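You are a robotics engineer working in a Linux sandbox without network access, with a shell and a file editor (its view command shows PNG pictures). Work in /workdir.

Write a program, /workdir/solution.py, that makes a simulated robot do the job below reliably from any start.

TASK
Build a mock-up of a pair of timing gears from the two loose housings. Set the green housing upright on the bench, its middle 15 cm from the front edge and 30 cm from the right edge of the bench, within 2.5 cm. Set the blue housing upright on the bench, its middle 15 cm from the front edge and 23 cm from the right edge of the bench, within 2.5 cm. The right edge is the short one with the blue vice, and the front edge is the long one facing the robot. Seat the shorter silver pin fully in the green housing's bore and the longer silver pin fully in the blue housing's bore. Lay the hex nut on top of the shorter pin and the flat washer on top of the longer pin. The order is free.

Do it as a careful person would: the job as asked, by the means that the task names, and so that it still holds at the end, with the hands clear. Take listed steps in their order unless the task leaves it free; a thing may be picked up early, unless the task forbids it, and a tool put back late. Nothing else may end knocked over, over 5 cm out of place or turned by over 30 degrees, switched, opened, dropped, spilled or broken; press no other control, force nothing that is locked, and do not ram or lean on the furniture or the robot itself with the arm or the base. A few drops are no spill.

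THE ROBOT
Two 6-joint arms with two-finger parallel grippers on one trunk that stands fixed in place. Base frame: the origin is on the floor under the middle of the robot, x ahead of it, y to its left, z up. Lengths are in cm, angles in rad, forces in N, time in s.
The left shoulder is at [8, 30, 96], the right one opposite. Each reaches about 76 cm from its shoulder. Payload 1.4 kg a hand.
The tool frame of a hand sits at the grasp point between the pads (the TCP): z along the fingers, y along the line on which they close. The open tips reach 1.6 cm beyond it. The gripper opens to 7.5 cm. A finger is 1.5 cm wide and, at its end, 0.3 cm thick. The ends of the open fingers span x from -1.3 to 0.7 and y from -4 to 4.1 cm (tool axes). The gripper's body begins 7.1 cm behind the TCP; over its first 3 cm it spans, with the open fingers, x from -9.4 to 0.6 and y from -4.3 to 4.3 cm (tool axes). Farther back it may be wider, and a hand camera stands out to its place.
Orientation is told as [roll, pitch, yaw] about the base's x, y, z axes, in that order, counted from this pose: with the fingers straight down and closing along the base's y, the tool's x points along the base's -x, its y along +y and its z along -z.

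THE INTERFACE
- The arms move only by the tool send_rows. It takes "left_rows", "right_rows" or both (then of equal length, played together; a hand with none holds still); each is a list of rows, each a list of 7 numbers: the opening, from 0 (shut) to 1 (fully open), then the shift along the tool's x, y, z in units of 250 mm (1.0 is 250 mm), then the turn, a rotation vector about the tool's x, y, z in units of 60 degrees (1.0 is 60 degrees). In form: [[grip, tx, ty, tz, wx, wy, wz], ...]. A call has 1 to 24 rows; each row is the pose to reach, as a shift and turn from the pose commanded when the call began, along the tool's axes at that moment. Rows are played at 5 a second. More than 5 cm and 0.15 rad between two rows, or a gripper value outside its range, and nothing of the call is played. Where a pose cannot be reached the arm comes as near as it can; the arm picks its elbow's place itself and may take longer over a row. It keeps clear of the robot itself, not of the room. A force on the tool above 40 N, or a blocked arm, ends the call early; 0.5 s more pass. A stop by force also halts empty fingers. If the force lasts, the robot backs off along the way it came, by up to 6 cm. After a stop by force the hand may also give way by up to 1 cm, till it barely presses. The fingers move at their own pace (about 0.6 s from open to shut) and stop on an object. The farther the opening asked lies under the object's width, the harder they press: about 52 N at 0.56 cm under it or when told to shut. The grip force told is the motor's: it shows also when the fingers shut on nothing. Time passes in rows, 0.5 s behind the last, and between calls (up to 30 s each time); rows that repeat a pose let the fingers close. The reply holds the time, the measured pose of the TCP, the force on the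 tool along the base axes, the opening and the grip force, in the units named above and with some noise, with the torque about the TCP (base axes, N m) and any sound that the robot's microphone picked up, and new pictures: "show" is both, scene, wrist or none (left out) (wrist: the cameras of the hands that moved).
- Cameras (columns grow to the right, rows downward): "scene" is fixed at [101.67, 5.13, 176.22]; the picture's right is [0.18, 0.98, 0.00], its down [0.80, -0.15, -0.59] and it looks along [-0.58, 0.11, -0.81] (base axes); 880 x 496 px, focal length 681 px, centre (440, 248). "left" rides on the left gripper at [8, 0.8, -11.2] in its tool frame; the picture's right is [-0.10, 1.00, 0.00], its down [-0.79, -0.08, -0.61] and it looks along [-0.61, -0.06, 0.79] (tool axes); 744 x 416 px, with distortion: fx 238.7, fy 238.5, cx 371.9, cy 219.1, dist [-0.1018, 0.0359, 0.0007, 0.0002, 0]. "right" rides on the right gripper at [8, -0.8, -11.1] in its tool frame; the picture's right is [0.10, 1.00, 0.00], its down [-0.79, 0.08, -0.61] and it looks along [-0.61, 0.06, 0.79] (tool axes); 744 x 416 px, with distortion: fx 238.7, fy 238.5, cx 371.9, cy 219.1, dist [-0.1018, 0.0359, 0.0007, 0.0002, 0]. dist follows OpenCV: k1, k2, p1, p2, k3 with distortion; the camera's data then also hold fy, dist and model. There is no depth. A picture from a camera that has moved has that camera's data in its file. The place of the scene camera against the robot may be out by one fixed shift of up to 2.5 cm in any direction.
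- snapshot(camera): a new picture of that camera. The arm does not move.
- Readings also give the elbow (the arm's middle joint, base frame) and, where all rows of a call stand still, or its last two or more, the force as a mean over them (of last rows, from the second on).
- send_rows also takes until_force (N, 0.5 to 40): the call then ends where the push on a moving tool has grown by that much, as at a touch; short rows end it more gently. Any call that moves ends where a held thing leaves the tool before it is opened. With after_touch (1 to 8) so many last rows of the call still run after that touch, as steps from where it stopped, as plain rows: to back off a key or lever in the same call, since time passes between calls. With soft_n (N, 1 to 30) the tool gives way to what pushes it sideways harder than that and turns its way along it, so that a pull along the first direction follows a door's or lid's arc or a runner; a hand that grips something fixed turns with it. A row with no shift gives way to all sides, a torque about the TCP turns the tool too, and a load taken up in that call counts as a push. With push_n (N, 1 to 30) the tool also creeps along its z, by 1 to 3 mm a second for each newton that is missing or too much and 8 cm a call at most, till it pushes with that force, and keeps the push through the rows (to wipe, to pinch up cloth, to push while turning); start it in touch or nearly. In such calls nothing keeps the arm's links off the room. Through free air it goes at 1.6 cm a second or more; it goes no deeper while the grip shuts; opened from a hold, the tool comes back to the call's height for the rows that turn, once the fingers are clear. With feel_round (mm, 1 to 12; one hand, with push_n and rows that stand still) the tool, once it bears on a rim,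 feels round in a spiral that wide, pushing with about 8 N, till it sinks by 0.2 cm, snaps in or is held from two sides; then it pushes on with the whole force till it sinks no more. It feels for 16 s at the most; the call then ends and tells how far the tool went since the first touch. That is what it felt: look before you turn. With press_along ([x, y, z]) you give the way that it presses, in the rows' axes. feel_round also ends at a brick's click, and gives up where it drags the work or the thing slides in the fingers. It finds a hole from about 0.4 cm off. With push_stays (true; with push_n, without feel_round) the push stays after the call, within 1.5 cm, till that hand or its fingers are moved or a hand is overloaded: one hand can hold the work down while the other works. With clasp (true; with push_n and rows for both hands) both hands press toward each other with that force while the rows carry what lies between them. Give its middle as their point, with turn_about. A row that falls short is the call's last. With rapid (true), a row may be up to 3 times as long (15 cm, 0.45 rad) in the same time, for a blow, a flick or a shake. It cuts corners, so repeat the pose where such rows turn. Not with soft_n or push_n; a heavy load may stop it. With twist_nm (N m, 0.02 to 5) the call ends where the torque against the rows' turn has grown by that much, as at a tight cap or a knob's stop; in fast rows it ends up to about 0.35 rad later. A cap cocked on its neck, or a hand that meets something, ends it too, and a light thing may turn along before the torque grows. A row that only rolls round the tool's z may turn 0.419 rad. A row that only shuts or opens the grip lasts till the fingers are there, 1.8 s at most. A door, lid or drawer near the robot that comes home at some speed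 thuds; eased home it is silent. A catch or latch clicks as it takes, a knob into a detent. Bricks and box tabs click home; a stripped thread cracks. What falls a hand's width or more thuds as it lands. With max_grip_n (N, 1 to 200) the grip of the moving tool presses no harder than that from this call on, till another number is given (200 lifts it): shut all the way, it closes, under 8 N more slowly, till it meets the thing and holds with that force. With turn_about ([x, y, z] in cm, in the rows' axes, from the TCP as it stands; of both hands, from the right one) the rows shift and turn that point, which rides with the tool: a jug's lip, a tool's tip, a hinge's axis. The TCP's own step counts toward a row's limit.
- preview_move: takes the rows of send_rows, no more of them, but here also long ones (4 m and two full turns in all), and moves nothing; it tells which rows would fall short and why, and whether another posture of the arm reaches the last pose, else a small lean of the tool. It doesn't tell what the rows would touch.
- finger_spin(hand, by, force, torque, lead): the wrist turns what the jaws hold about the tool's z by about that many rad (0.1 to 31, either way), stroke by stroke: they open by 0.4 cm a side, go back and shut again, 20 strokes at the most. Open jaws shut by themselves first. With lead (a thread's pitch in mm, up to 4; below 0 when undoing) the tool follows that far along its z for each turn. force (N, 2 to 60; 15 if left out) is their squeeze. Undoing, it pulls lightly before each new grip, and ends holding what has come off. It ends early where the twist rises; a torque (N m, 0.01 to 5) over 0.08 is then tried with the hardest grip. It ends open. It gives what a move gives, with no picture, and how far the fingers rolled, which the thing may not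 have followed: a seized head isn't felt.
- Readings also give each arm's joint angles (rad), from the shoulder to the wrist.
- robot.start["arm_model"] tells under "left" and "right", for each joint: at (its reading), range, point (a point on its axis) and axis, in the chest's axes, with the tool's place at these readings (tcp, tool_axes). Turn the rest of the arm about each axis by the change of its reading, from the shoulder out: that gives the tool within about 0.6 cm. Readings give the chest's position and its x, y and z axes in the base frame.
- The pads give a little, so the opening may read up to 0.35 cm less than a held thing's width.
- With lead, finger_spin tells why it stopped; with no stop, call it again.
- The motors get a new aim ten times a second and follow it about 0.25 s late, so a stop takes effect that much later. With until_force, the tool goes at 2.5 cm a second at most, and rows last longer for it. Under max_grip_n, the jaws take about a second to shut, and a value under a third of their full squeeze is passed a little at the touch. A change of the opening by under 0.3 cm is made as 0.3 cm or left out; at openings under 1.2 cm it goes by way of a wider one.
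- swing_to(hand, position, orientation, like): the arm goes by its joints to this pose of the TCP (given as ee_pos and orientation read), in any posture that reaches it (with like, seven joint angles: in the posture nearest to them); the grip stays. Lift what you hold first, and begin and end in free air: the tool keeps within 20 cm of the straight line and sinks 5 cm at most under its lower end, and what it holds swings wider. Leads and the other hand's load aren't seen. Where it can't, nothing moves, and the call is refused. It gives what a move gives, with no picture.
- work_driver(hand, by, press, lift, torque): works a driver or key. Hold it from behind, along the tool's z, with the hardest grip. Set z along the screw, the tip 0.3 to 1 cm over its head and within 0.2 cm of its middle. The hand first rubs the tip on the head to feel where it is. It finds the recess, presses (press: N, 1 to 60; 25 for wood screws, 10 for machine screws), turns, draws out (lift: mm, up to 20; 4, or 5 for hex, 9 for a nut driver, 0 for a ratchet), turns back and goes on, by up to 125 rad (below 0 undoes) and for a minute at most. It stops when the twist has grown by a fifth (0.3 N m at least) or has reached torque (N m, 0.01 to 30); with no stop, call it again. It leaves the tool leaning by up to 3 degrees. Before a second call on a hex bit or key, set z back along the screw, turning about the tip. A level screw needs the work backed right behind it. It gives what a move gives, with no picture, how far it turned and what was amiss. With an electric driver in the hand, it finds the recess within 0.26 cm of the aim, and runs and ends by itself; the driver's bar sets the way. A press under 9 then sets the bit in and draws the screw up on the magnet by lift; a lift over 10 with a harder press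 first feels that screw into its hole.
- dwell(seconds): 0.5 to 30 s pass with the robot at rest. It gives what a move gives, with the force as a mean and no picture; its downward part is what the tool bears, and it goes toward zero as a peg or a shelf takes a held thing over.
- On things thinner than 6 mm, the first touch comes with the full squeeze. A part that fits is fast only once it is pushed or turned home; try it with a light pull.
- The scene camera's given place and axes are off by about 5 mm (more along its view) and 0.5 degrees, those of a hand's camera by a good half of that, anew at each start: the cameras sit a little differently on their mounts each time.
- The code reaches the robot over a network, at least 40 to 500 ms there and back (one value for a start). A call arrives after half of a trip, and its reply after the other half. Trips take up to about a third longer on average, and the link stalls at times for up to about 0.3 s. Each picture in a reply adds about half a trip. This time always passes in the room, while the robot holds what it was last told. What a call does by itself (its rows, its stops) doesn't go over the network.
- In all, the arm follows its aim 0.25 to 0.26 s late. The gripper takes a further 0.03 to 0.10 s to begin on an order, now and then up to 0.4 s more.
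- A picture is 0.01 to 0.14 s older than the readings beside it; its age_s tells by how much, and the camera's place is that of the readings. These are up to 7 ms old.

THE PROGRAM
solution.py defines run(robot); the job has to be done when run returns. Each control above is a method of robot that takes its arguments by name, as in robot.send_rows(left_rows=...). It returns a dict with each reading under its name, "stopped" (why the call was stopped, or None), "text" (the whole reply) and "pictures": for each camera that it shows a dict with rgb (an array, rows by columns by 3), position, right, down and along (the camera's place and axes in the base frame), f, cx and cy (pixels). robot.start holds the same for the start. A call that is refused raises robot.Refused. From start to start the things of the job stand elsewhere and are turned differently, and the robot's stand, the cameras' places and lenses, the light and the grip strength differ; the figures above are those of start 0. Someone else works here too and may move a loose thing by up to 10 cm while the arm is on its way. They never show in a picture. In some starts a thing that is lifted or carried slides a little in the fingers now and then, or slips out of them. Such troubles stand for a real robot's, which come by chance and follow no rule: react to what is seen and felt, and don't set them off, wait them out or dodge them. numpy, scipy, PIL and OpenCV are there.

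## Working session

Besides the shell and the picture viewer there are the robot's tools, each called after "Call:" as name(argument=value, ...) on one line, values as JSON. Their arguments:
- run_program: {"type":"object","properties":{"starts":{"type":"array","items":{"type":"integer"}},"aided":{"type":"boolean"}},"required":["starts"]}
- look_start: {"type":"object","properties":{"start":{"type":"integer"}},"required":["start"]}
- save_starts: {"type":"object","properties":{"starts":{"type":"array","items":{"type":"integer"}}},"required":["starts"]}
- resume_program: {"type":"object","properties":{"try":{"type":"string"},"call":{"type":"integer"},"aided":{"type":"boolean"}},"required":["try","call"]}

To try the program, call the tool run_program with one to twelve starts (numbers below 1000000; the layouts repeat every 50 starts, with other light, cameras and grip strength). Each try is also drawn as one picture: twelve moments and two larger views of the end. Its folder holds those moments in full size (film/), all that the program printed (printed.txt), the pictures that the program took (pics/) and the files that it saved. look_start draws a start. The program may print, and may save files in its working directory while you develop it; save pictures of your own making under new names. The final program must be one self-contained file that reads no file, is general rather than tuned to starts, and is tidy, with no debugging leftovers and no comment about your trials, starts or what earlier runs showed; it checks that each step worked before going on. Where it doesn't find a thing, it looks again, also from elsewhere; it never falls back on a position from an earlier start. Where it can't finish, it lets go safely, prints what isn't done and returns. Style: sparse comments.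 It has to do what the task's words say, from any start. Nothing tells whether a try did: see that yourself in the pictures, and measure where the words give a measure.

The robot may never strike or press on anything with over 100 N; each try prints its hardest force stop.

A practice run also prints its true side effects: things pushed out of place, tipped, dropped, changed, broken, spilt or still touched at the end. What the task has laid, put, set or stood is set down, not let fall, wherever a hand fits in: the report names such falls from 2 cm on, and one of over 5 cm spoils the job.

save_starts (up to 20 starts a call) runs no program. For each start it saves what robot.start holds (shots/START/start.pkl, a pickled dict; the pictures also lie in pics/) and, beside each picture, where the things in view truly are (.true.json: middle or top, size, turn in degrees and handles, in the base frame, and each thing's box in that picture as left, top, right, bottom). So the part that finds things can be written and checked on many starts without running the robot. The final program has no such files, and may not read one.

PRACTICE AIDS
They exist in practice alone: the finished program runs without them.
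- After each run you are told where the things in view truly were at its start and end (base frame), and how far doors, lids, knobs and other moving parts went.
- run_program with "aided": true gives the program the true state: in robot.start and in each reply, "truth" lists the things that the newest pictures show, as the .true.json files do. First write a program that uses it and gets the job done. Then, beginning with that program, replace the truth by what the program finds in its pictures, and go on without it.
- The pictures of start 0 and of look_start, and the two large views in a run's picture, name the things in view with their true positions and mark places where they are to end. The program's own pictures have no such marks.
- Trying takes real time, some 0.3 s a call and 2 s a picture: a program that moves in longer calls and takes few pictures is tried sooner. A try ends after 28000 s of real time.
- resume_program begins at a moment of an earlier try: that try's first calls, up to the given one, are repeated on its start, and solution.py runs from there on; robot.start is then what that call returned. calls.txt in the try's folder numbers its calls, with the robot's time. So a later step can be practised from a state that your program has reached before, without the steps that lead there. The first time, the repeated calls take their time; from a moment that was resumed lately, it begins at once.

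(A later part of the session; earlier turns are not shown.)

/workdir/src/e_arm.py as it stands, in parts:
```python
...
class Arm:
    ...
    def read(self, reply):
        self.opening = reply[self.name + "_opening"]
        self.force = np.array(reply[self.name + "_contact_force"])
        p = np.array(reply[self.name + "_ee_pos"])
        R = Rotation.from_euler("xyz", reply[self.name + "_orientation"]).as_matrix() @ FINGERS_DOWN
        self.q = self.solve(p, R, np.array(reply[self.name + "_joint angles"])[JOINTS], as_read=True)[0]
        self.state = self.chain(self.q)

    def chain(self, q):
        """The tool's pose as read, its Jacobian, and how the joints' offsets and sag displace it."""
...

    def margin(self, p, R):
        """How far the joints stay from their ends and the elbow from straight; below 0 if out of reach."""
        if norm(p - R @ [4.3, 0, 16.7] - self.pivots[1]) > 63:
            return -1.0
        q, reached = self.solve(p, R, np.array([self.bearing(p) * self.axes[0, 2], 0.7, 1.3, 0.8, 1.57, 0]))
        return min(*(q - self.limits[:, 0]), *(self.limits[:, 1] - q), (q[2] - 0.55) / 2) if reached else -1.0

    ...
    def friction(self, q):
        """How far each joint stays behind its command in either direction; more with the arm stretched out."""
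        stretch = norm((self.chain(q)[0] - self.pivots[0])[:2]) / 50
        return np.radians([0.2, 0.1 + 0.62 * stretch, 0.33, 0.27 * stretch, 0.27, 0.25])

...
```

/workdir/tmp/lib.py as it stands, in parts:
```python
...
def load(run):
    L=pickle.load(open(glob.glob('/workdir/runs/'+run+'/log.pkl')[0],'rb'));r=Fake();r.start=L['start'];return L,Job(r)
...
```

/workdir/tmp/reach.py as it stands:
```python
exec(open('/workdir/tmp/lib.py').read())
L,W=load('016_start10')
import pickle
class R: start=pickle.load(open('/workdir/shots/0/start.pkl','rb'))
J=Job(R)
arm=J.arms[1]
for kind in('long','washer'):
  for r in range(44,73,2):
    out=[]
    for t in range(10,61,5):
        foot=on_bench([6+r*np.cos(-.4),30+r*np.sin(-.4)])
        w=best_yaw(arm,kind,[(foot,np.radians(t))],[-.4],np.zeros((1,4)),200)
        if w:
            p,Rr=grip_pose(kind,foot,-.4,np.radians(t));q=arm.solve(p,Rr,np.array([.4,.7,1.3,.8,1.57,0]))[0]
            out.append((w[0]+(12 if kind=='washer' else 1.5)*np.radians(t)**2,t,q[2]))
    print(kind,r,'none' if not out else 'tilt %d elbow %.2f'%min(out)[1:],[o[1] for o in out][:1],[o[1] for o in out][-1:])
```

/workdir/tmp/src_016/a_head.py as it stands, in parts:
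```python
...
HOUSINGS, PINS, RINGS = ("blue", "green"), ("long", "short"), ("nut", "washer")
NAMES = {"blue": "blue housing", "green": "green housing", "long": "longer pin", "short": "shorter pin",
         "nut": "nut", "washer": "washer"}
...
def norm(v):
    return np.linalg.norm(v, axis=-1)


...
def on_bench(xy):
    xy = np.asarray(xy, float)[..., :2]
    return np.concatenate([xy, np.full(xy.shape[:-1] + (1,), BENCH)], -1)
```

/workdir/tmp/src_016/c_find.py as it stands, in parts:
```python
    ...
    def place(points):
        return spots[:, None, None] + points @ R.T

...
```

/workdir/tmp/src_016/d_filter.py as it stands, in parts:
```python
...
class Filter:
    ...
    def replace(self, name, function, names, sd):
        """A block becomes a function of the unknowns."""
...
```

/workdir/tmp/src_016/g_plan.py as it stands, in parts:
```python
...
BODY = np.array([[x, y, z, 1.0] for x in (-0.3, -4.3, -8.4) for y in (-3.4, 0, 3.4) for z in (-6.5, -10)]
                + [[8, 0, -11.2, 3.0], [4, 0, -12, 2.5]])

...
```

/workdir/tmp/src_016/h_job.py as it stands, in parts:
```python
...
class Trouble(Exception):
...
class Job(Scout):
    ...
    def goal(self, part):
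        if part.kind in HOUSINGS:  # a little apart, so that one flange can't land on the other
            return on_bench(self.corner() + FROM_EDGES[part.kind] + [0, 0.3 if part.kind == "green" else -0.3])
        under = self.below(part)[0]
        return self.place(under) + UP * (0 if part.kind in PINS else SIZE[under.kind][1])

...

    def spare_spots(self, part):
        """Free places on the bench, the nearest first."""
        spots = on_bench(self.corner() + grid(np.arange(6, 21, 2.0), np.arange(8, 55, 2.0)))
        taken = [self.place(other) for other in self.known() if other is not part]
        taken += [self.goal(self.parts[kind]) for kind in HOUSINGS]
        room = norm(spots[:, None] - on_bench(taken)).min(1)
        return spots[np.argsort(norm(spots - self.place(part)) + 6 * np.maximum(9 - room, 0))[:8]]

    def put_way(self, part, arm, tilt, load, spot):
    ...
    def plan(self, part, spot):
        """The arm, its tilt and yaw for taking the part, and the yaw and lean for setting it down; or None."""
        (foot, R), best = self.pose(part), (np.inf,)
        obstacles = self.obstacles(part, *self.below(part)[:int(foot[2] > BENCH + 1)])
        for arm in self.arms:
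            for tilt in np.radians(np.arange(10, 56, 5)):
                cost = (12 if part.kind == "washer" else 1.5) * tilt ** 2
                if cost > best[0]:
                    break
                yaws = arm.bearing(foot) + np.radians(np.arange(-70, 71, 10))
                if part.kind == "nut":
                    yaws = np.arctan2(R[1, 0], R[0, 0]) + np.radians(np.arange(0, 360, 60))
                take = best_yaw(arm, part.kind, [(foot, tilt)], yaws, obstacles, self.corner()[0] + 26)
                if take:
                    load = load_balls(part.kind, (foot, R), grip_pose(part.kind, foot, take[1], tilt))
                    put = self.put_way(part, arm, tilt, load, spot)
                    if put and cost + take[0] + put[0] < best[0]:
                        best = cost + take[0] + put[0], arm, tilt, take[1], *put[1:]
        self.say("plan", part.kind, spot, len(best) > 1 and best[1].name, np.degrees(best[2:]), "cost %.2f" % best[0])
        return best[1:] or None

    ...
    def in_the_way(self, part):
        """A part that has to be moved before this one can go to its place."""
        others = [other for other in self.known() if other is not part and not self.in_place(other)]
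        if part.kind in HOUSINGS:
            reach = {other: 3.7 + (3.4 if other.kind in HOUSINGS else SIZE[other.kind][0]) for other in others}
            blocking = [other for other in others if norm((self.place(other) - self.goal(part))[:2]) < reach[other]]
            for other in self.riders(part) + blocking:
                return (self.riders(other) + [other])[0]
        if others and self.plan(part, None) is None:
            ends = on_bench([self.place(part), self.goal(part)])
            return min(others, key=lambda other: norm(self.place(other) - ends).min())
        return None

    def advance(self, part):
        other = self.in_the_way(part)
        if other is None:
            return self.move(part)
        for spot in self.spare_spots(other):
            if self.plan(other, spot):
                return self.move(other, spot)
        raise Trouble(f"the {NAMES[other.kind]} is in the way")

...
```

```bash
cd /workdir && python3 - <<'E'
s=open('src/e_arm.py').read()
s=s.replace("(q[2] - 0.55) / 2)","q[2] - 0.6)")
s=s.replace('''    def margin(self, p, R):''','''    def stretch(self, p):
        return norm((p - self.pivots[0])[..., :2])

    def margin(self, p, R):''')
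s=s.replace("stretch = norm((self.chain(q)[0] - self.pivots[0])[:2]) / 50","stretch = self.stretch(self.chain(q)[0]) / 50")
open('src/e_arm.py','w').write(s)
s=open('src/g_plan.py').read()
s=s.replace("[8, 0, -11.2, 3.0]","[8, 0, -11.2, 2.8]")
open('src/g_plan.py','w').write(s)
s=open('src/h_job.py').read()
s=s.replace("np.arange(10, 56, 5)","np.arange(10, 61, 5)")
s=s.replace('''        return spots[np.argsort(norm(spots - self.place(part)) + 6 * np.maximum(9 - room, 0))[:8]]
''','''        cost = norm(spots - self.place(part)) + 6 * np.maximum(9 - room, 0) + 2 * np.maximum(self.stretch(spots), 50)
        return spots[np.argsort(cost)[:8]]
''')
s=s.replace('''    def spare_spots(self, part):
        """Free places on the bench, the nearest first."""''','''    def stretch(self, p):
        return np.min([arm.stretch(p) for arm in self.arms], 0)

    def spare_spots(self, part):
        """Free places within easy reach, the nearest first."""''')
s=s.replace('''        if others and self.plan(part, None) is None:
            ends = on_bench([self.place(part), self.goal(part)])
            return min(others, key=lambda other: norm(self.place(other) - ends).min())
        return None
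''','''        if self.plan(part, None):
            return None
        if self.stretch(self.place(part)) > 60:  # the hand that reaches it leans too far to finish with it
            return part
        ends = on_bench([self.place(part), self.goal(part)])
        return min(others, key=lambda other: norm(self.place(other) - ends).min(), default=part)
''')
s=s.replace('''"""A part that has to be moved before this one can go to its place."""''','''"""The part that has to go to a spare spot before this one can go to its place, if any."""''')
s=s.replace('''raise Trouble(f"the {NAMES[other.kind]} is in the way")''','''raise Trouble(f"no hand can move the {NAMES[other.kind]}")''')
open('src/h_job.py','w').write(s)
E
./build.sh dev; sed -i 's/range(10,61,5)/range(10,66,5)/' tmp/reach.py; python3 tmp/reach.py
```

```text
long 44 tilt 10 elbow 1.30 [10] [60]
long 46 tilt 10 elbow 1.15 [10] [60]
long 48 tilt 15 elbow 1.16 [10] [60]
long 50 tilt 20 elbow 1.18 [15] [60]
long 52 tilt 25 elbow 1.20 [20] [60]
long 54 tilt 25 elbow 1.03 [25] [60]
long 56 tilt 30 elbow 1.06 [30] [60]
long 58 tilt 35 elbow 1.08 [30] [60]
long 60 tilt 40 elbow 1.10 [35] [60]
long 62 tilt 45 elbow 1.11 [40] [60]
long 64 tilt 50 elbow 1.11 [45] [60]
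long 66 tilt 55 elbow 1.10 [50] [60]
long 68 tilt 55 elbow 0.89 [55] [60]
long 70 tilt 60 elbow 0.86 [60] [60]
long 72 none [] []
washer 44 tilt 10 elbow 1.35 [10] [45]
washer 46 tilt 10 elbow 1.20 [10] [45]
washer 48 tilt 10 elbow 1.02 [10] [45]
washer 50 tilt 15 elbow 1.04 [15] [45]
washer 52 tilt 20 elbow 1.06 [20] [45]
washer 54 tilt 20 elbow 0.84 [20] [45]
washer 56 tilt 25 elbow 0.88 [25] [45]
washer 58 tilt 30 elbow 0.91 [30] [45]
washer 60 tilt 35 elbow 0.95 [35] [45]
washer 62 tilt 40 elbow 0.97 [40] [45]
washer 64 tilt 45 elbow 0.99 [45] [45]
washer 66 none [] []
washer 68 none [] []
washer 70 none [] []
washer 72 none [] []
```

Call:
run_program(starts=[10,18,13,14,15,16,17,19], aided=true)

```text
start 10: the program ran to its end; ended at 337 s after 207 calls; force stops 0; side effects: none; picture: runs/017_start10/film.png
truly, at the start (base frame, cm): spare bearing housing middle [47.1, 17.7, 83.0], turned 36.0 degrees; right bench top top [51.0, 34.0, 82.0], turned -90.0 degrees; chipped bearing housing middle [48.3, -19.0, 83.1], turned -177.0 degrees; short aluminium pin middle [50.9, 29.4, 84.4], turned 29.0 degrees; bore top [47.1, 17.7, 82.0], turned 56.0 degrees; aluminium pin middle [64.7, -0.5, 84.8], turned -172.0 degrees; bore top [48.3, -19.0, 82.0], turned 171.0 degrees; nut middle [55.3, 10.6, 82.4], turned -39.0 degrees; washer middle [46.2, -5.2, 82.1], turned -171.0 degrees; vice screw bar middle [75.0, -32.5, 86.6], turned to 0.0 degrees (shut 0.0, open 200.0); vice jaw middle [75.0, -23.7, 88.4], slid to 0.0 (shut 0.0, open 8.0)
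truly, at the end (base frame, cm): spare bearing housing middle [52.0, 4.3, 83.0], turned 22.0 degrees; right bench top top [51.0, 34.0, 82.0], turned -90.0 degrees; chipped bearing housing middle [52.0, -2.6, 83.1], turned -163.0 degrees; short aluminium pin middle [52.0, 4.3, 84.4], turned -1.0 degrees; bore top [52.0, 4.3, 82.0], turned 42.0 degrees; aluminium pin middle [52.0, -2.7, 84.8], turned 170.0 degrees; bore top [52.0, -2.6, 82.0], turned -175.0 degrees; nut middle [52.0, 4.3, 87.2], turned -64.0 degrees; washer middle [51.7, -2.8, 87.8], turned -166.0 degrees; parts scale tare button middle [66.4, 25.5, 83.9], slid to -0.0 (shut 0.0, open 0.2)
truly, parts that move: vice screw bar turns from 0 (shut) to 200 (open) degrees: 0 at the start, 0 to 0 on the way, 0 at the end; vice jaw slides from 0 (shut) to 80 (open) mm: 0 at the start, 0 to 0 on the way, 0 at the end; parts scale tare button slides from 0 (shut) to 2 (open) mm: -0 at the start, -0 to -0 on the way, -0 at the end; spray bottle trigger turns from 0 (shut) to 20 (open) degrees: -0 at the start, -0 to -0 on the way, -0 at the end
blue 0.4 green 0.3 short 0.0 z2.4 long 0.1 z2.8 nut 0.0 z5.2 washer 0.3 z5.8
looks 58 cpu 23 []

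start 18: the program ran to its end; ended at 350 s after 199 calls; force stops 0; side effects: none; picture: runs/017_start18/film.png
truly, at the start (base frame, cm): spare bearing housing middle [48.5, 17.2, 83.0], turned 9.0 degrees; right bench top top [56.0, 24.0, 82.0], turned -90.0 degrees; chipped bearing housing middle [50.9, -21.5, 83.1], turned 123.0 degrees; short aluminium pin middle [63.0, 15.8, 84.4], turned -135.0 degrees; bore top [48.5, 17.2, 82.0], turned 29.0 degrees; aluminium pin middle [69.6, -29.5, 84.8], turned -27.0 degrees; bore top [50.9, -21.5, 82.0], turned 111.0 degrees; nut middle [55.9, 6.1, 82.4], turned 87.0 degrees; washer middle [47.9, -9.2, 82.1], turned 166.0 degrees; parts scale tare button middle [71.4, 15.5, 83.9], slid to -0.0 (shut 0.0, open 0.2); pad of batch cards middle [75.0, 40.0, 82.4], turned -93.0 degrees; parts scale middle [80.0, 21.0, 82.9], turned -90.0 degrees; sponge middle [74.0, 3.0, 83.6]
truly, at the end (base frame, cm): spare bearing housing middle [57.3, -5.7, 83.0], turned -10.0 degrees; right bench top top [56.0, 24.0, 82.0], turned -90.0 degrees; chipped bearing housing middle [57.0, -13.4, 83.1], turned 129.0 degrees; short aluminium pin middle [57.3, -5.7, 84.4], turned -156.0 degrees; bore top [57.3, -5.7, 82.0], turned 10.0 degrees; aluminium pin middle [57.1, -13.4, 84.8], turned -10.0 degrees; bore top [57.0, -13.4, 82.0], turned 117.0 degrees; nut middle [57.4, -5.8, 87.2], turned 85.0 degrees; washer middle [57.3, -13.3, 87.8], turned 156.0 degrees
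truly, parts that move: parts scale tare button slides from 0 (shut) to 2 (open) mm: -0 at the start, -0 to -0 on the way, -0 at the end; vice jaw slides from 0 (shut) to 80 (open) mm: 0 at the start, 0 to 0 on the way, 0 at the end; vice screw bar turns from 0 (shut) to 200 (open) degrees: 0 at the start, 0 to 0 on the way, 0 at the end; spray bottle trigger turns from 0 (shut) to 20 (open) degrees: -0 at the start, -0 to -0 on the way, -0 at the end; third right small parts cabinet drawer slides from 0 (shut) to 125 (open) mm: 0 at the start, 0 to 0 on the way, 0 at the end; bottom right small parts cabinet drawer slides from 0 (shut) to 125 (open) mm: 0 at the start, 0 to 0 on the way, 0 at the end
blue 0.4 green 0.4 short 0.0 z2.4 long 0.1 z2.8 nut 0.1 z5.2 washer 0.2 z5.8
looks 57 cpu 23 []

start 13: the program ran to its end; ended at 323 s after 194 calls; force stops 0; side effects: none; picture: runs/017_start13/film.png
truly, at the start (base frame, cm): spare bearing housing middle [47.8, 10.0, 83.0], turned 10.0 degrees; right bench top top [51.0, 29.0, 82.0], turned -90.0 degrees; chipped bearing housing middle [48.1, -15.2, 83.1], turned -7.0 degrees; short aluminium pin middle [54.4, 12.8, 84.4], turned -27.0 degrees; bore top [47.8, 10.0, 82.0], turned 30.0 degrees; aluminium pin middle [58.0, -5.5, 84.8], turned -95.0 degrees; bore top [48.1, -15.2, 82.0], turned -19.0 degrees; nut middle [42.3, -5.7, 82.4], turned 98.0 degrees; washer middle [46.3, -0.7, 82.1], turned -99.0 degrees
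truly, at the end (base frame, cm): spare bearing housing middle [52.1, -1.1, 83.0], turned 3.0 degrees; right bench top top [51.0, 29.0, 82.0], turned -90.0 degrees; chipped bearing housing middle [51.9, -8.1, 83.1], turned -1.0 degrees; short aluminium pin middle [52.1, -1.1, 84.4], turned -43.0 degrees; bore top [52.1, -1.1, 82.0], turned 23.0 degrees; aluminium pin middle [51.9, -8.1, 84.8], turned -95.0 degrees; bore top [51.9, -8.1, 82.0], turned -13.0 degrees; nut middle [52.0, -1.1, 87.2], turned 92.0 degrees; washer middle [51.9, -8.1, 87.8], turned -79.0 degrees; parts scale tare button middle [66.4, 20.5, 83.9], slid to -0.0 (shut 0.0, open 0.2)
truly, parts that move: parts scale tare button slides from 0 (shut) to 2 (open) mm: -0 at the start, -0 to -0 on the way, -0 at the end; vice jaw slides from 0 (shut) to 80 (open) mm: 0 at the start, 0 to 0 on the way, 0 at the end; vice screw bar turns from 0 (shut) to 200 (open) degrees: 0 at the start, 0 to 0 on the way, 0 at the end; spray bottle trigger turns from 0 (shut) to 20 (open) degrees: -0 at the start, -0 to -0 on the way, -0 at the end
blue 0.1 green 0.1 short 0.0 z2.4 long 0.0 z2.8 nut 0.1 z5.2 washer 0.0 z5.8
looks 56 cpu 23 []

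start 14: the program ran to its end; ended at 330 s after 198 calls; force stops 0; side effects: none; picture: runs/017_start14/film.png
truly, at the start (base frame, cm): spare bearing housing middle [48.1, 24.1, 83.0], turned -160.0 degrees; right bench top top [51.0, 29.0, 82.0], turned -90.0 degrees; chipped bearing housing middle [46.0, -19.9, 83.1], turned -4.0 degrees; short aluminium pin middle [57.1, 22.5, 84.4], turned -15.0 degrees; bore top [48.1, 24.1, 82.0], turned -140.0 degrees; aluminium pin middle [56.3, -21.8, 84.8], turned -97.0 degrees; bore top [46.0, -19.9, 82.0], turned -16.0 degrees; nut middle [41.6, -1.0, 82.4], turned -93.0 degrees; washer middle [40.6, -21.9, 82.1], turned -156.0 degrees
truly, at the end (base frame, cm): spare bearing housing middle [52.1, -0.9, 83.0], turned 174.0 degrees; right bench top top [51.0, 29.0, 82.0], turned -90.0 degrees; chipped bearing housing middle [52.3, -8.0, 83.1], turned 7.0 degrees; short aluminium pin middle [52.1, -0.9, 84.4], turned -42.0 degrees; bore top [52.1, -0.9, 82.0], turned -166.0 degrees; aluminium pin middle [52.3, -8.0, 84.8], turned -80.0 degrees; bore top [52.3, -8.0, 82.0], turned -5.0 degrees; nut middle [52.0, -0.9, 87.2], turned -89.0 degrees; washer middle [52.2, -7.9, 87.8], turned -141.0 degrees
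truly, parts that move: parts scale tare button slides from 0 (shut) to 2 (open) mm: -0 at the start, -0 to -0 on the way, -0 at the end; vice jaw slides from 0 (shut) to 80 (open) mm: 0 at the start, 0 to 0 on the way, 0 at the end; vice screw bar turns from 0 (shut) to 200 (open) degrees: 0 at the start, 0 to 0 on the way, 0 at the end; spray bottle trigger turns from 0 (shut) to 20 (open) degrees: -0 at the start, -0 to -0 on the way, -0 at the end
blue 0.3 green 0.1 short 0.0 z2.4 long 0.0 z2.8 nut 0.1 z5.2 washer 0.1 z5.8
looks 56 cpu 21 []

start 15: the program ran to its end; ended at 439 s after 254 calls; force stops 0; side effects: none; picture: runs/017_start15/film.png
truly, at the start (base frame, cm): spare bearing housing middle [45.5, 3.5, 83.0], turned 6.0 degrees; right bench top top [51.0, 24.0, 82.0], turned -90.0 degrees; chipped bearing housing middle [46.9, -20.2, 83.1], turned -142.0 degrees; short aluminium pin middle [59.7, -0.5, 84.4], turned -9.0 degrees; bore top [45.5, 3.5, 82.0], turned 26.0 degrees; aluminium pin middle [59.8, -13.5, 84.8], turned -71.0 degrees; bore top [46.9, -20.2, 82.0], turned -154.0 degrees; nut middle [40.1, 11.8, 82.4], turned 99.0 degrees; washer middle [39.7, -21.4, 82.1], turned -140.0 degrees; parts scale tare button middle [66.4, 15.5, 83.9], slid to -0.0 (shut 0.0, open 0.2)
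truly, at the end (base frame, cm): spare bearing housing middle [51.6, -6.0, 83.0], turned -7.0 degrees; right bench top top [51.0, 24.0, 82.0], turned -90.0 degrees; chipped bearing housing middle [52.0, -13.3, 83.1], turned -135.0 degrees; short aluminium pin middle [51.6, -6.0, 84.4], turned -11.0 degrees; bore top [51.6, -6.0, 82.0], turned 13.0 degrees; aluminium pin middle [52.0, -13.3, 84.8], turned -59.0 degrees; bore top [52.0, -13.3, 82.0], turned -147.0 degrees; nut middle [51.5, -6.1, 87.2], turned 29.0 degrees; washer middle [52.1, -13.2, 87.8], turned -134.0 degrees
truly, parts that move: parts scale tare button slides from 0 (shut) to 2 (open) mm: -0 at the start, -0 to -0 on the way, -0 at the end; vice jaw slides from 0 (shut) to 80 (open) mm: 0 at the start, 0 to 0 on the way, 0 at the end; vice screw bar turns from 0 (shut) to 200 (open) degrees: 0 at the start, 0 to 0 on the way, 0 at the end; spray bottle trigger turns from 0 (shut) to 20 (open) degrees: -0 at the start, -0 to -0 on the way, -0 at the end
blue 0.3 green 0.4 short 0.0 z2.4 long 0.0 z2.8 nut 0.1 z5.2 washer 0.1 z5.8
looks 68 cpu 25 []

start 16: the program ran to its end; ended at 331 s after 206 calls; force stops 0; side effects: none; picture: runs/017_start16/film.png
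truly, at the start (base frame, cm): spare bearing housing middle [46.7, 19.2, 83.0], turned 114.0 degrees; right bench top top [51.0, 29.0, 82.0], turned -90.0 degrees; chipped bearing housing middle [44.9, -18.5, 83.1], turned 93.0 degrees; short aluminium pin middle [44.6, 10.5, 84.4], turned 85.0 degrees; bore top [46.7, 19.2, 82.0], turned 134.0 degrees; aluminium pin middle [57.6, -12.5, 84.8], turned -15.0 degrees; bore top [44.9, -18.5, 82.0], turned 81.0 degrees; nut middle [49.1, 6.3, 82.4], turned 45.0 degrees; washer middle [39.4, -10.9, 82.1], turned 140.0 degrees; parts scale tare button middle [66.4, 20.5, 83.9], slid to -0.0 (shut 0.0, open 0.2)
truly, at the end (base frame, cm): spare bearing housing middle [51.7, -0.8, 83.0], turned 94.0 degrees; right bench top top [51.0, 29.0, 82.0], turned -90.0 degrees; chipped bearing housing middle [51.9, -8.4, 83.1], turned 103.0 degrees; short aluminium pin middle [51.7, -0.8, 84.4], turned 72.0 degrees; bore top [51.7, -0.8, 82.0], turned 114.0 degrees; aluminium pin middle [51.9, -8.4, 84.8], turned -6.0 degrees; bore top [51.9, -8.4, 82.0], turned 91.0 degrees; nut middle [51.7, -1.0, 87.2], turned 33.0 degrees; washer middle [51.7, -8.5, 87.8], turned 132.0 degrees; parts scale tare button middle [66.4, 20.5, 83.9], slid to -0.0 (shut 0.0, open 0.2)
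truly, parts that move: parts scale tare button slides from 0 (shut) to 2 (open) mm: -0 at the start, -0 to -0 on the way, -0 at the end; vice jaw slides from 0 (shut) to 80 (open) mm: 0 at the start, 0 to 0 on the way, 0 at the end; vice screw bar turns from 0 (shut) to 200 (open) degrees: 0 at the start, 0 to 0 on the way, 0 at the end; spray bottle trigger turns from 0 (shut) to 20 (open) degrees: -0 at the start, -0 to -0 on the way, -0 at the end
blue 0.4 green 0.4 short 0.0 z2.4 long 0.0 z2.8 nut 0.2 z5.2 washer 0.2 z5.8
looks 56 cpu 21 []

start 17: the program ran to its end; ended at 365 s after 207 calls; force stops 0; side effects: none; picture: runs/017_start17/film.png
truly, at the start (base frame, cm): spare bearing housing middle [51.1, 22.6, 83.0], turned 89.0 degrees; right bench top top [56.0, 29.0, 82.0], turned -90.0 degrees; chipped bearing housing middle [50.3, -25.1, 83.1], turned 45.0 degrees; short aluminium pin middle [53.7, 12.1, 84.4], turned 110.0 degrees; bore top [51.1, 22.6, 82.0], turned 109.0 degrees; aluminium pin middle [58.3, -17.1, 84.8], turned -113.0 degrees; bore top [50.3, -25.1, 82.0], turned 33.0 degrees; nut middle [45.7, 5.3, 82.4], turned 161.0 degrees; washer middle [47.8, -2.6, 82.1], turned 42.0 degrees
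truly, at the end (base frame, cm): spare bearing housing middle [57.0, -1.1, 83.0], turned 75.0 degrees; right bench top top [56.0, 29.0, 82.0], turned -90.0 degrees; chipped bearing housing middle [57.0, -8.4, 83.1], turned 50.0 degrees; short aluminium pin middle [57.0, -1.0, 84.4], turned 99.0 degrees; bore top [57.0, -1.1, 82.0], turned 95.0 degrees; aluminium pin middle [57.0, -8.4, 84.8], turned -103.0 degrees; bore top [57.0, -8.4, 82.0], turned 38.0 degrees; nut middle [57.3, -0.9, 87.2], turned 148.0 degrees; washer middle [57.1, -8.7, 87.8], turned 32.0 degrees
truly, parts that move: vice jaw slides from 0 (shut) to 80 (open) mm: 0 at the start, 0 to 0 on the way, 0 at the end; vice screw bar turns from 0 (shut) to 200 (open) degrees: 0 at the start, 0 to 0 on the way, 0 at the end; spray bottle trigger turns from 0 (shut) to 20 (open) degrees: -0 at the start, -0 to -0 on the way, -0 at the end; parts scale tare button slides from 0 (shut) to 2 (open) mm: -0 at the start, -0 to -0 on the way, -0 at the end
blue 0.4 green 0.1 short 0.1 z2.4 long 0.0 z2.8 nut 0.3 z5.2 washer 0.3 z5.8
looks 60 cpu 24 []

start 19: the program ran to its end; ended at 354 s after 202 calls; force stops 0; side effects: none; picture: runs/017_start19/film.png
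truly, at the start (base frame, cm): spare bearing housing middle [40.4, 21.5, 83.0], turned -37.0 degrees; right bench top top [46.0, 29.0, 82.0], turned -90.0 degrees; chipped bearing housing middle [39.7, -25.9, 83.1], turned -82.0 degrees; short aluminium pin middle [47.9, 8.0, 84.4], turned -176.0 degrees; bore top [40.4, 21.5, 82.0], turned -17.0 degrees; aluminium pin middle [49.6, -23.9, 84.8], turned 74.0 degrees; bore top [39.7, -25.9, 82.0], turned -94.0 degrees; nut middle [41.4, 10.6, 82.4], turned 156.0 degrees; washer middle [40.6, -14.6, 82.1], turned 93.0 degrees; parts scale tare button middle [61.4, 20.5, 83.9], slid to -0.0 (shut 0.0, open 0.2); pad of batch cards middle [65.0, 45.0, 82.4], turned -93.0 degrees; parts scale middle [70.0, 26.0, 82.9], turned -90.0 degrees; sponge middle [64.0, 8.0, 83.6]
truly, at the end (base frame, cm): spare bearing housing middle [46.9, -1.0, 83.0], turned -73.0 degrees; right bench top top [46.0, 29.0, 82.0], turned -90.0 degrees; chipped bearing housing middle [47.4, -8.3, 83.1], turned -82.0 degrees; short aluminium pin middle [47.0, -1.0, 84.4], turned 174.0 degrees; bore top [46.9, -1.0, 82.0], turned -53.0 degrees; aluminium pin middle [47.5, -8.3, 84.8], turned 93.0 degrees; bore top [47.4, -8.3, 82.0], turned -94.0 degrees; nut middle [47.0, -1.0, 87.2], turned 129.0 degrees; washer middle [47.4, -8.3, 87.8], turned 97.0 degrees; parts scale tare button middle [61.4, 20.5, 83.9], slid to -0.0 (shut 0.0, open 0.2); pad of batch cards middle [65.0, 45.0, 82.4], turned -93.0 degrees; vice jaw middle [70.0, -28.7, 88.4], slid to 0.0 (shut 0.0, open 8.0); vice screw bar middle [70.0, -37.5, 86.6], turned to 0.0 degrees (shut 0.0, open 200.0)
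truly, parts that move: parts scale tare button slides from 0 (shut) to 2 (open) mm: -0 at the start, -0 to -0 on the way, -0 at the end; vice jaw slides from 0 (shut) to 80 (open) mm: 0 at the start, 0 to 0 on the way, 0 at the end; vice screw bar turns from 0 (shut) to 200 (open) degrees: 0 at the start, 0 to 0 on the way, 0 at the end; spray bottle trigger turns from 0 (shut) to 20 (open) degrees: -0 at the start, -0 to -0 on the way, -0 at the end
blue 0.5 green 0.1 short 0.1 z2.4 long 0.1 z2.8 nut 0.0 z5.2 washer 0.1 z5.8
looks 59 cpu 20 []
```

```bash
cd /workdir; cat tmp/moves.py; python3 tmp/moves.py 017_start10 017_start18 017_start13 017_start14 017_start15 017_start16 017_start17 017_start19; grep -h "plan" runs/017_start1[058]/out.txt | uniq
```

```text
# moves.py run : calls in which a part moved that the hand did not hold
exec(open('/workdir/tmp/lib.py').read())
for run in sys.argv[1:]:
    L,W=load(run);prev=None;print('==',run)
    for i,(n,kw,rep,T) in enumerate(L['calls'],1):
        if prev:
            out=[]
            for k in T:
                if k not in prev: continue
                d=np.array(T[k][0])-prev[k][0]
                held=any(rep.get(a+'_opening',9)<2*SIZE[k][0]+.3 and norm(np.array(rep[a+'_ee_pos'])-T[k][0])<4 for a in('left','right'))
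                if norm(d)>.45 and not held: out.append('%s %s t%s'%(k,d,T[k][1]))
            if out: print('  ',i,n,[len(v) for k,v in kw.items() if 'rows' in k],*out)
        prev=T
== 017_start10
   92 send_rows [7] long [-0.3  0.2  0.7] t1
   93 send_rows [2] long [0.  0.  0.6] t1
   94 send_rows [12] long [-7.8 -1.3 -0.3] t1
   95 send_rows [8] long [-0.2  0.   1.9] t1
   97 send_rows [8] long [-4.2 -1.2 -0.1] t1
   99 send_rows [12] long [-0.5  0.2  0.6] t14
   101 send_rows [5] long [-0.1 -0.4 -0.6] t14
   107 send_rows [3] blue [-0.5  0.4  0. ] t0 long [-0.6  0.3 -0.2] t12
   108 send_rows [3] long [-0.1  0.2 -0.5] t12
   109 send_rows [15] blue [ 0.6 -0.1 -0.1] t0 long [ 0.9 -0.4 -0.6] t1
   110 send_rows [6] long [ 0.1 -0.1 -0.9] t1
== 017_start18
== 017_start13
   95 send_rows [3] blue [-0.4 -0.2 -0.1] t0
== 017_start14
== 017_start15
   103 send_rows [14] blue [0.5 0.1 0. ] t0
== 017_start16
   105 send_rows [3] blue [0.5 0.2 0. ] t0
== 017_start17
   35 send_rows [8] blue [7.4 0.8 0. ] t0
   113 send_rows [3] blue [-0.5 -0.1  0. ] t0
   115 send_rows [16] blue [0.6 0.5 0. ] t0
== 017_start19
   35 send_rows [6] blue [-4.4  8.6  0. ] t0
   103 send_rows [3] blue [-0.5 -0.3  0.1] t0
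   133 send_rows [3] green [-0.5  0.2  0. ] t0
35 plan blue None right [25.   15.22 31.05  0.  ] cost 0.29
56 plan green None left [ 20.   -15.87 -29.02   0.  ] cost 0.18
80 plan long None left [ 50.   -17.15 -35.47   0.  ] cost 1.83
115 plan short None left [ 20.    -0.04 -29.61   0.  ] cost 0.20
144 plan nut None left [ 25.   355.64 -29.4    0.  ] cost 0.33
170 plan washer None right [10.   32.71 31.72 15.  ] cost 0.99
34 plan blue None right [15.   13.16 19.86  0.  ] cost 0.10
55 plan green None right [20.   40.67 27.82  0.  ] cost 0.18
74 plan long None right [30.    6.91 19.88  0.  ] cost 0.44
109 plan short None right [40.   28.96 27.96  0.  ] cost 0.75
142 plan nut None right [25.   75.03 28.05  0.  ] cost 0.37
169 plan short None False [] cost inf
169 plan nut [46.16  1.75 82.  ] right [25.   29.52 38.33  0.  ] cost 0.29
195 plan nut None right [20.   38.48 28.01  0.  ] cost 0.25
222 plan washer None right [10.   14.11 19.8  10.  ] cost 0.52
35 plan blue None right [25.   10.19 17.6   0.  ] cost 0.29
53 plan green None left [ 45.   -16.9  -35.17   0.  ] cost 0.93
76 plan long None right [45.   -0.35 17.19  0.  ] cost 1.31
107 plan short None left [ 45.   -14.31 -35.19   0.  ] cost 1.02
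142 plan nut None right [40.   30.49 24.53  0.  ] cost 0.77
169 plan washer None right [15.   25.49 17.21 15.  ] cost 1.17
```

View /workdir/runs/017_start10/film.png

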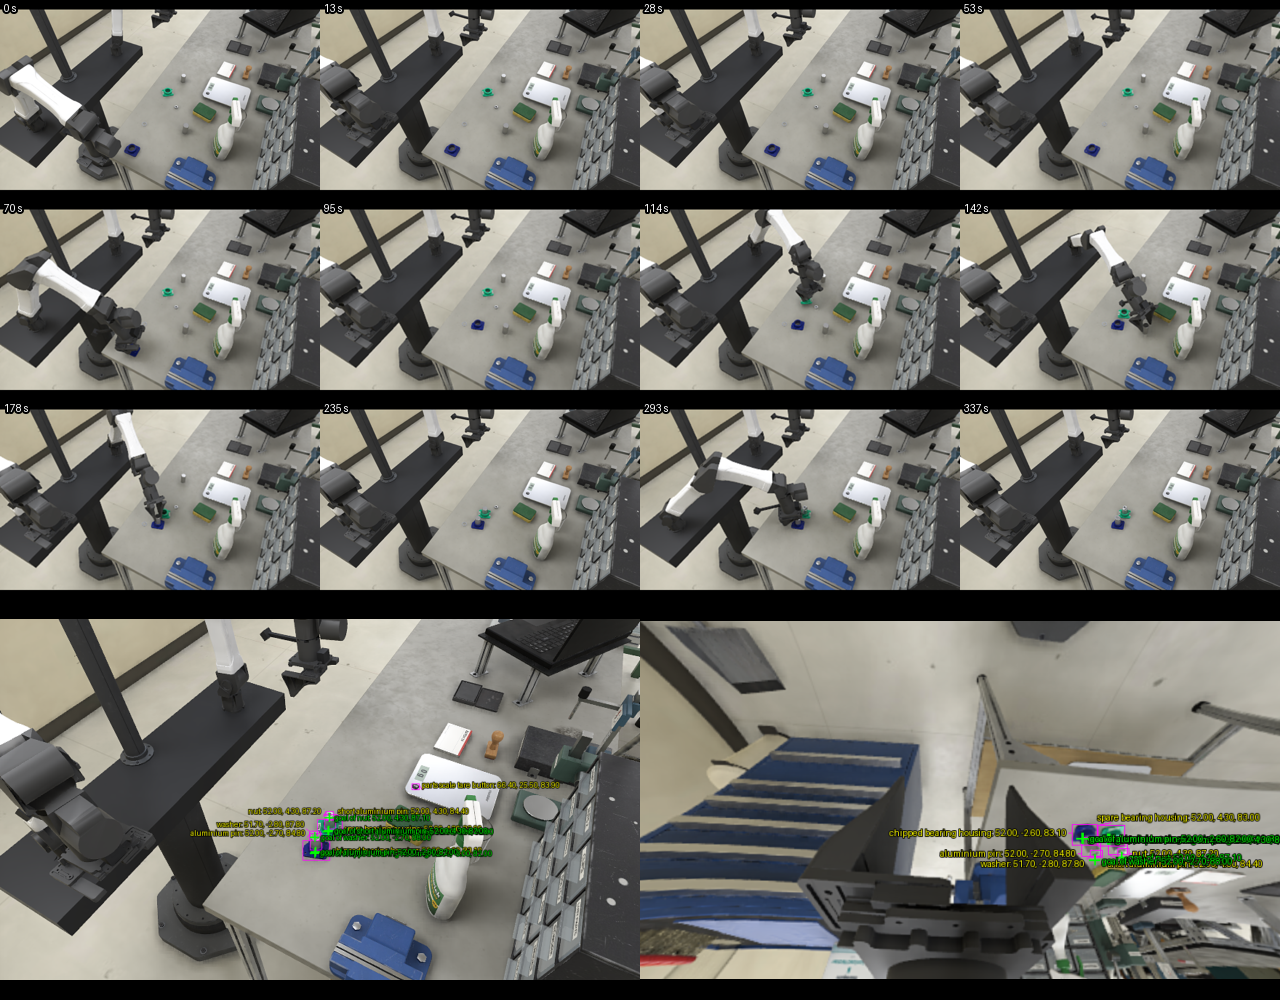

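```bash
cd /workdir && awk '$1>=130 || /^ /' runs/017_start15/out.txt | sed -n '/^1[34][0-9] /,$p' | cut -c1-200 | head -60
```

```text
132 hover [ 0.43 -0.07  0.24] | T [-0.2 -0.2] z2.40 tilt 15
133 dip [ 0.28 -0.   -0.26] | T [-0.3 -0.2] z1.90 tilt 14
134 swept [-0.14  0.01 -0.57] | T [-0.4 -0.2] z1.50 tilt 13
135 upright [-0.21  0.04 -1.44] | T [0.1 0. ] z0.50 tilt 1
137 down [0.   0.   0.05] | T [-0.1  0. ] z0.00 tilt 1
     L39 r bl 0.74/0.4 gr 0.84/0.2 lo 0.78/2.6 sh 0.64/0.3 jump [-0.01  0.2  -0.05]
140 left [-0.04 -0.05  0.  ] True | T [0. 0.] z0.00 tilt 0
     L40 s bl 0.76/0.2 gr 0.79/0.2 lo 0.74/0.7 sh 0.74/0.6 nu 0.56/0.6 wa 0.54/0.7 edges [0.03 0.  ] [11  2] jump 
142 plan nut None right [25.   75.03 28.05  0.  ] cost 0.37
142 plan nut None right [25.   75.03 28.05  0.  ] cost 0.37
     L41 r nu 0.86/1.4 jump [ 0.04 -0.08 -0.15]
     L42 r nu 0.87/0.6 jump [ 0.07  0.02 -0.08]
149 at [-0.   -0.04  0.05] | T [-11.7  17.6] z0.00 tilt 0
150 grip 1.76 | T [-11.8  17.6] z0.00 tilt 0
150 leg 15 1.60 | T [-11.8  17.6] z0.00 tilt 0
152 leg 5 4.61 | T [-3.4  4.9] z1.40 tilt 0
     L43 r bl 0.75/1.0 gr 0.81/0.8 lo 0.88/3.6 sh 0.57/1.4 nu 0.67/1.0 jump [-0.01  0.2   0.03]
     L44 r bl 0.77/2.6 gr 0.79/0.2 lo 0.90/4.8 sh 0.70/6.6 nu 0.65/0.3 jump [0.15 0.04 0.13]
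164 down [-0.03  0.02  0.15] | T [0.6 0.2] z4.80 tilt 2
     L45 r bl 0.71/0.2 gr 0.83/0.1 lo 0.85/4.0 sh 0.57/3.6 nu 0.70/1.0 jump [ 0.12 -0.05 -0.08]
167 left [-0.05 -0.13  0.  ] True | T [0.6 0.1] z4.80 tilt 0
     L46 s bl 0.63/0.2 gr 0.74/0.2 lo 0.74/2.3 sh 0.59/2.2 nu 0.57/1.1 wa 0.57/0.7 edges [0.06 0.  ] [11  2] jump 
169 plan short None False [] cost inf
169 plan nut [46.16  1.75 82.  ] right [25.   29.52 38.33  0.  ] cost 0.29
169 plan nut [46.16  1.75 82.  ] right [25.   29.52 38.33  0.  ] cost 0.29
     L47 r bl 0.73/0.7 gr 0.87/0.6 lo 0.87/4.0 sh 0.60/7.7 nu 0.73/2.1 jump [ 0.04 -0.02  0.02]
     L48 r bl 0.75/0.4 gr 0.80/0.4 lo 0.90/3.9 sh 0.66/1.1 nu 0.76/0.7 jump [ 0.01  0.02 -0.02]
181 at [0.01 0.14 0.05] | T [0.6 0.1] z4.80 tilt 0
182 grip 1.73 | T [0.6 0.4] z4.80 tilt 0
182 leg 10 1.40 | T [0.6 0.4] z4.80 tilt 0
     L49 r gr 0.86/0.7 sh 0.75/1.2 nu 0.62/0.7 jump [0.11 0.05 0.08]
     L50 r gr 0.86/0.6 sh 0.61/1.3 nu 0.68/0.0 jump [ 0.02  0.   -0.02]
189 down [-4.89  7.83 -4.77] | T [-4.8  7.7] z0.00 tilt 1
     L51 r bl 0.31/1.5 gr 0.79/0.6 sh 0.67/2.0 nu 0.77/0.5 jump [ 0.06  0.13 -0.05]
192 left [-4.82  7.83 -4.8 ] True | T [-4.8  7.7] z0.00 tilt 0
     L52 s bl 0.62/0.7 gr 0.81/0.8 lo 0.74/2.3 sh 0.75/0.7 nu 0.59/1.3 wa 0.53/0.2 edges [0.05 0.  ] [11  2] jump 
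195 plan nut None right [20.   38.48 28.01  0.  ] cost 0.25
195 plan nut None right [20.   38.48 28.01  0.  ] cost 0.25
     L53 r gr 0.88/0.5 lo 0.90/2.4 sh 0.81/1.3 nu 0.73/0.4 jump [0.01 0.08 0.06]
     L54 r gr 0.78/0.6 sh 0.72/1.8 nu 0.80/1.4 jump [-0.06  0.16 -0.02]
206 at [0.   0.06 0.06] | T [-4.8  7.7] z0.00 tilt 0
207 grip 1.55 | T [-5.   7.6] z0.20 tilt 2
207 leg 6 1.60 | T [-5.   7.6] z0.20 tilt 2
210 leg 5 4.62 | T [-2.9  4. ] z1.70 tilt 2
     L55 r bl 0.82/0.7 gr 0.78/1.5 lo 0.87/3.3 sh 0.60/2.3 nu 0.63/0.2 jump [-0.14  0.15  0.26]
     L56 r bl 0.77/1.3 gr 0.84/0.6 lo 0.91/2.4 sh 0.68/0.6 nu 0.67/1.2 jump [-0.12  0.07  0.08]
217 down [ 0.07 -0.05  0.14] | T [-0.1 -0.1] z5.00 tilt 2
     L57 r bl 0.82/0.4 gr 0.78/1.3 lo 0.83/3.2 sh 0.58/3.1 nu 0.75/0.8 jump [-0.11  0.18  0.18]
220 left [-0.01 -0.08  0.  ] True | T [-0.1 -0.1] z4.80 tilt 0
     L58 s bl 0.61/0.7 gr 0.82/0.6 lo 0.74/2.3 sh 0.49/1.8 nu 0.62/1.0 wa 0.56/0.2 edges [0.06 0.  ] [11  2] jump 
222 plan washer None right [10.   14.11 19.8  10.  ] cost 0.52
222 plan washer None right [10.   14.11 19.8  10.  ] cost 0.52
     L59 r wa 0.65/0.3 jump [-0.01 -0.05 -0.04]
     L60 r wa 0.84/0.6 jump [-0.03  0.04 -0.04]
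232 at [0.1  0.03 0.11] | T [-12.3  -8.1] z-0.03 tilt 0
233 grip 2.30 | T [-12.3  -8.1] z-0.03 tilt 0
233 leg 9 1.40 | T [-12.3  -8.1] z-0.03 tilt 0
235 leg 6 5.84 | T [-5.2 -3.6] z1.38 tilt 5
     L61 r bl 0.77/0.4 gr 0.86/1.1 lo 0.68/5.1 sh 0.52/1.9 nu 0.82/1.7 wa 0.52/0.4 jump [ 0.02 -0.17  0.27]
     L62 r bl 0.81/0.1 gr 0.85/0.6 lo 0.73/0.7 sh 0.48/0.6 nu 0.79/1.4 wa 0.50/2.8 jump [-0.09 -0.05 -0.05]
```

```bash
cd /workdir && cat tmp/show.py tmp/zoom.py; python3 tmp/zoom.py 017_start15 short 43 44 45 47 55 56
```

```text
# show.py run idx... [crop] : logged looks with the fitted outlines
exec(open('/workdir/tmp/lib.py').read());sys.path.insert(0,'/workdir/tmp');from mont import mont
def draw(W,v,pic,z=1,box=None,dots=True):
    im=np.ascontiguousarray(pic['rgb'][...,::-1]);x0,y0,x1,y1=box or (0,0,im.shape[1],im.shape[0])
    im=cv2.resize(im[y0:y1,x0:x1],None,fx=z,fy=z,interpolation=cv2.INTER_CUBIC)
    for part,(p,R) in v.solids.items() if dots else []:
        P=(p+outline(part.kind,(v.eye-p)@R,part.turn_known)@R.T)[:,1::2].reshape(-1,3);P=P[v.shows(P,part)]
        for u in (v.project(P)-[x0,y0]+.5)*z-.5: cv2.circle(im,tuple(int(round(k)) for k in u),0 if z<2 else 1,(0,255,255) if part in v.seen else (0,0,255),-1)
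    return im
if __name__=='__main__':
    L,W=load(sys.argv[1]);ims=[];opts=[a for a in sys.argv[2:] if not a.isdigit()]
    for i in [int(a) for a in sys.argv[2:] if a.isdigit()]:
        l=L['looks'][i];v=relook(W,l);arm=v.arm;pic=picture(l)
        im=draw(W,v,pic,3,(272,90,472,270),'raw' not in opts) if 'crop' in opts else cv2.resize(draw(W,v,pic,dots='raw' not in opts),(744,416))
        if arm: im=np.ascontiguousarray(im[::-1,::-1])
        cv2.putText(im,str(i),(4,16),0,.6,(0,0,255),2);ims.append(im)
    cv2.imwrite('/workdir/tmp/a.png',mont(ims,min(len(ims),3 if 'crop' in opts else 2)))
# zoom.py run kind idx... : crops round a part's true place
exec(open('/workdir/tmp/show.py').read().split("if __name__")[0])
L,W=load(sys.argv[1]);kind=sys.argv[2];ims=[]
for i in [int(a) for a in sys.argv[3:] if a.isdigit()]:
    l=L['looks'][i];NOTES.clear();v=relook(W,l);pic=picture(l)
    c=v.project(np.array(l['truth'][kind]['centre'],float));h=int(np.clip(v.pixels(np.array(l['truth'][kind]['centre'],float))*4.5,25,75))
    x0=int(np.clip(c[0]-h,0,pic['rgb'].shape[1]-2*h));y0=int(np.clip(c[1]-h,0,pic['rgb'].shape[0]-2*h))
    pair=[draw(W,v,pic,150/h,(x0,y0,x0+2*h,y0+2*h),d) for d in(False,True)]
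    pair=[cv2.resize(np.ascontiguousarray(im[::-1,::-1]) if v.arm else im,(300,300)) for im in pair]
    im=np.vstack(pair);cv2.putText(im,str(i),(4,16),0,.6,(0,0,255),2);ims.append(im)
    p=W.parts[kind];print(i,' '.join(NOTES),'| est',W.place(p) if p.known else None,'true',l['truth'][kind]['centre'])
cv2.imwrite('/workdir/tmp/a.png',mont(ims,min(len(ims),6)))
43 bl 0.75/1.0 gr 0.81/0.8 lo 0.88/3.6 sh 0.57/1.4 nu 0.67/1.0 | est [50.9  -6.11 82.  ] true [51.8, -5.8, 84.4]
44 bl 0.77/2.6 gr 0.79/0.2 lo 0.90/4.8 sh 0.70/6.6 nu 0.65/0.3 | est [51.61 -5.7  82.  ] true [51.8, -5.8, 84.4]
45 bl 0.71/0.2 gr 0.83/0.1 lo 0.85/4.0 sh 0.57/3.6 nu 0.70/1.0 | est [51.58 -5.73 82.  ] true [51.8, -5.8, 84.4]
47 bl 0.73/0.7 gr 0.87/0.6 lo 0.87/4.0 sh 0.60/7.7 nu 0.73/2.1 | est [50.8  -6.11 82.  ] true [51.8, -5.8, 84.4]
55 bl 0.82/0.7 gr 0.78/1.5 lo 0.87/3.3 sh 0.60/2.3 nu 0.63/0.2 | est [50.81 -6.18 82.  ] true [51.6, -6.0, 84.4]
56 bl 0.77/1.3 gr 0.84/0.6 lo 0.91/2.4 sh 0.68/0.6 nu 0.67/1.2 | est [50.8  -6.19 82.  ] true [51.6, -6.0, 84.4]
```

View /workdir/tmp/a.png

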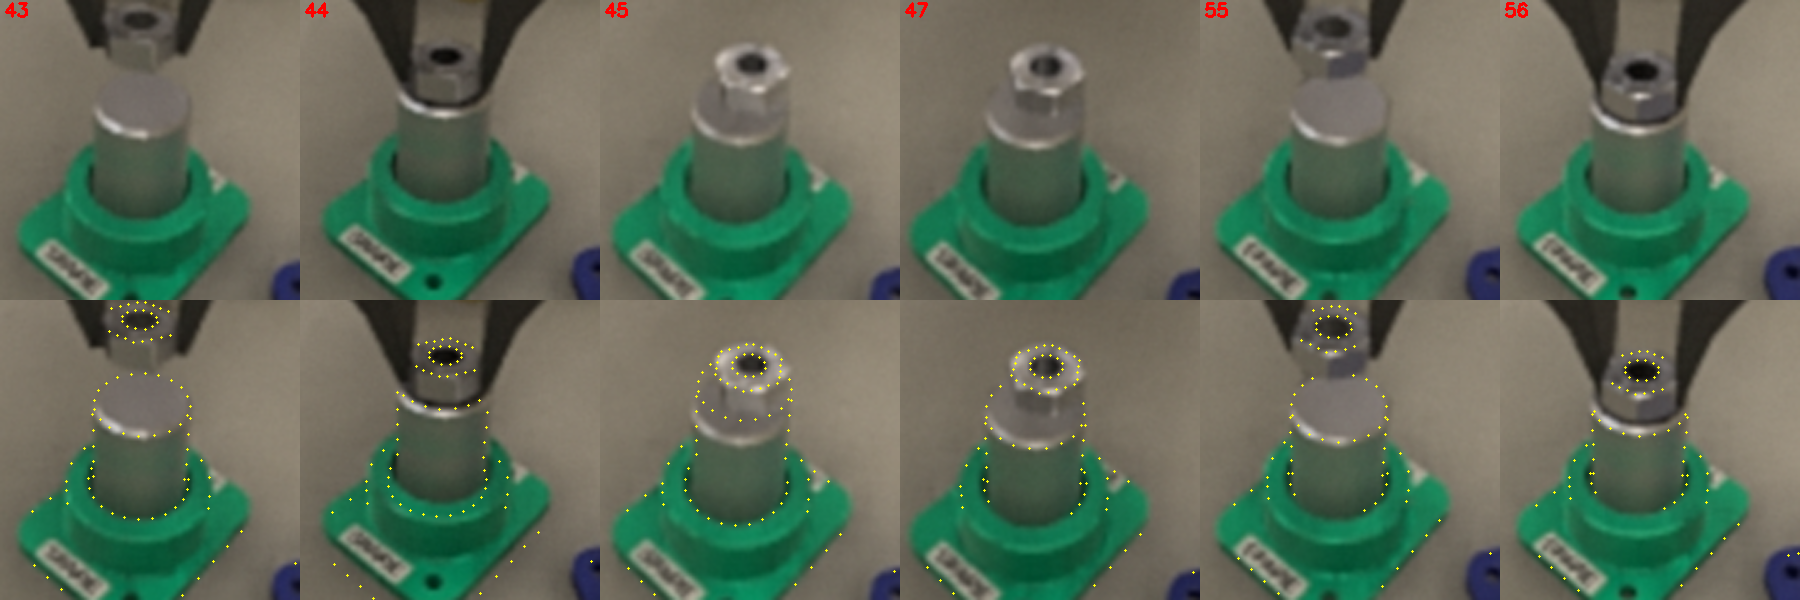

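```bash
cd /workdir && cat > tmp/slides.py <<'E'
# slides.py runs : change of a held part's place in the fingers, as seen
exec(open('/workdir/tmp/lib.py').read())
import os
for run in sys.argv[1:]:
    L=pickle.load(open('/workdir/runs/'+run+'/log.pkl','rb'));out=[]
    ls=L['looks']
    for i,(a,b) in enumerate(zip(ls,ls[1:])):
        for pa,pb in zip(a['state']['parts'],b['state']['parts']):
            if pa['holder'] and pb['holder']:
                ix=a['state']['est']['at'][pa['kind']];d=b['state']['est']['x'][ix]-a['state']['est']['x'][ix]
                if norm(d[:3])>.2 or norm(d[3:])>.08: out.append('L%d %s %s %s'%(i,pa['kind'],d[:3],np.degrees(d[3:]).round()))
    tilts={}
    for n,kw,rep,T in L['calls']:
        for k,t in T.items(): tilts[k]=max(tilts.get(k,0),t[1] or 0)
    print(run,out,{k:v for k,v in tilts.items() if v>(18 if k in PINS+('washer',) else 6)})
E
python3 tmp/slides.py $(ls runs | grep -E '^01[5-7]')
```

```text
015_start1 [] {}
015_start2 [] {}
015_start4 [] {}
015_start5 [] {}
015_start6 [] {}
015_start7 ['L30 long [0.28 0.03 0.22] [-0. -0.  1.]', 'L31 long [0.32 0.02 0.53] [ 0. -4. -0.]', 'L54 washer [0.13 0.   0.16] [ 0.  1. -0.]'] {}
015_start8 [] {}
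015_start9 [] {}
016_start10 ['L52 long [-0.33 -0.01 -0.05] [-0.  0.  0.]'] {}
016_start11 [] {}
016_start12 [] {}
016_start4 [] {}
017_start10 ['L50 washer [-0.32  0.02 -0.15] [ 0. -0. -0.]'] {}
017_start13 [] {}
017_start14 ['L36 short [ 0.24 -0.    0.07] [ 0.  1. -0.]'] {}
017_start15 [] {}
017_start16 [] {}
017_start17 [] {}
017_start18 [] {}
017_start19 [] {}
```

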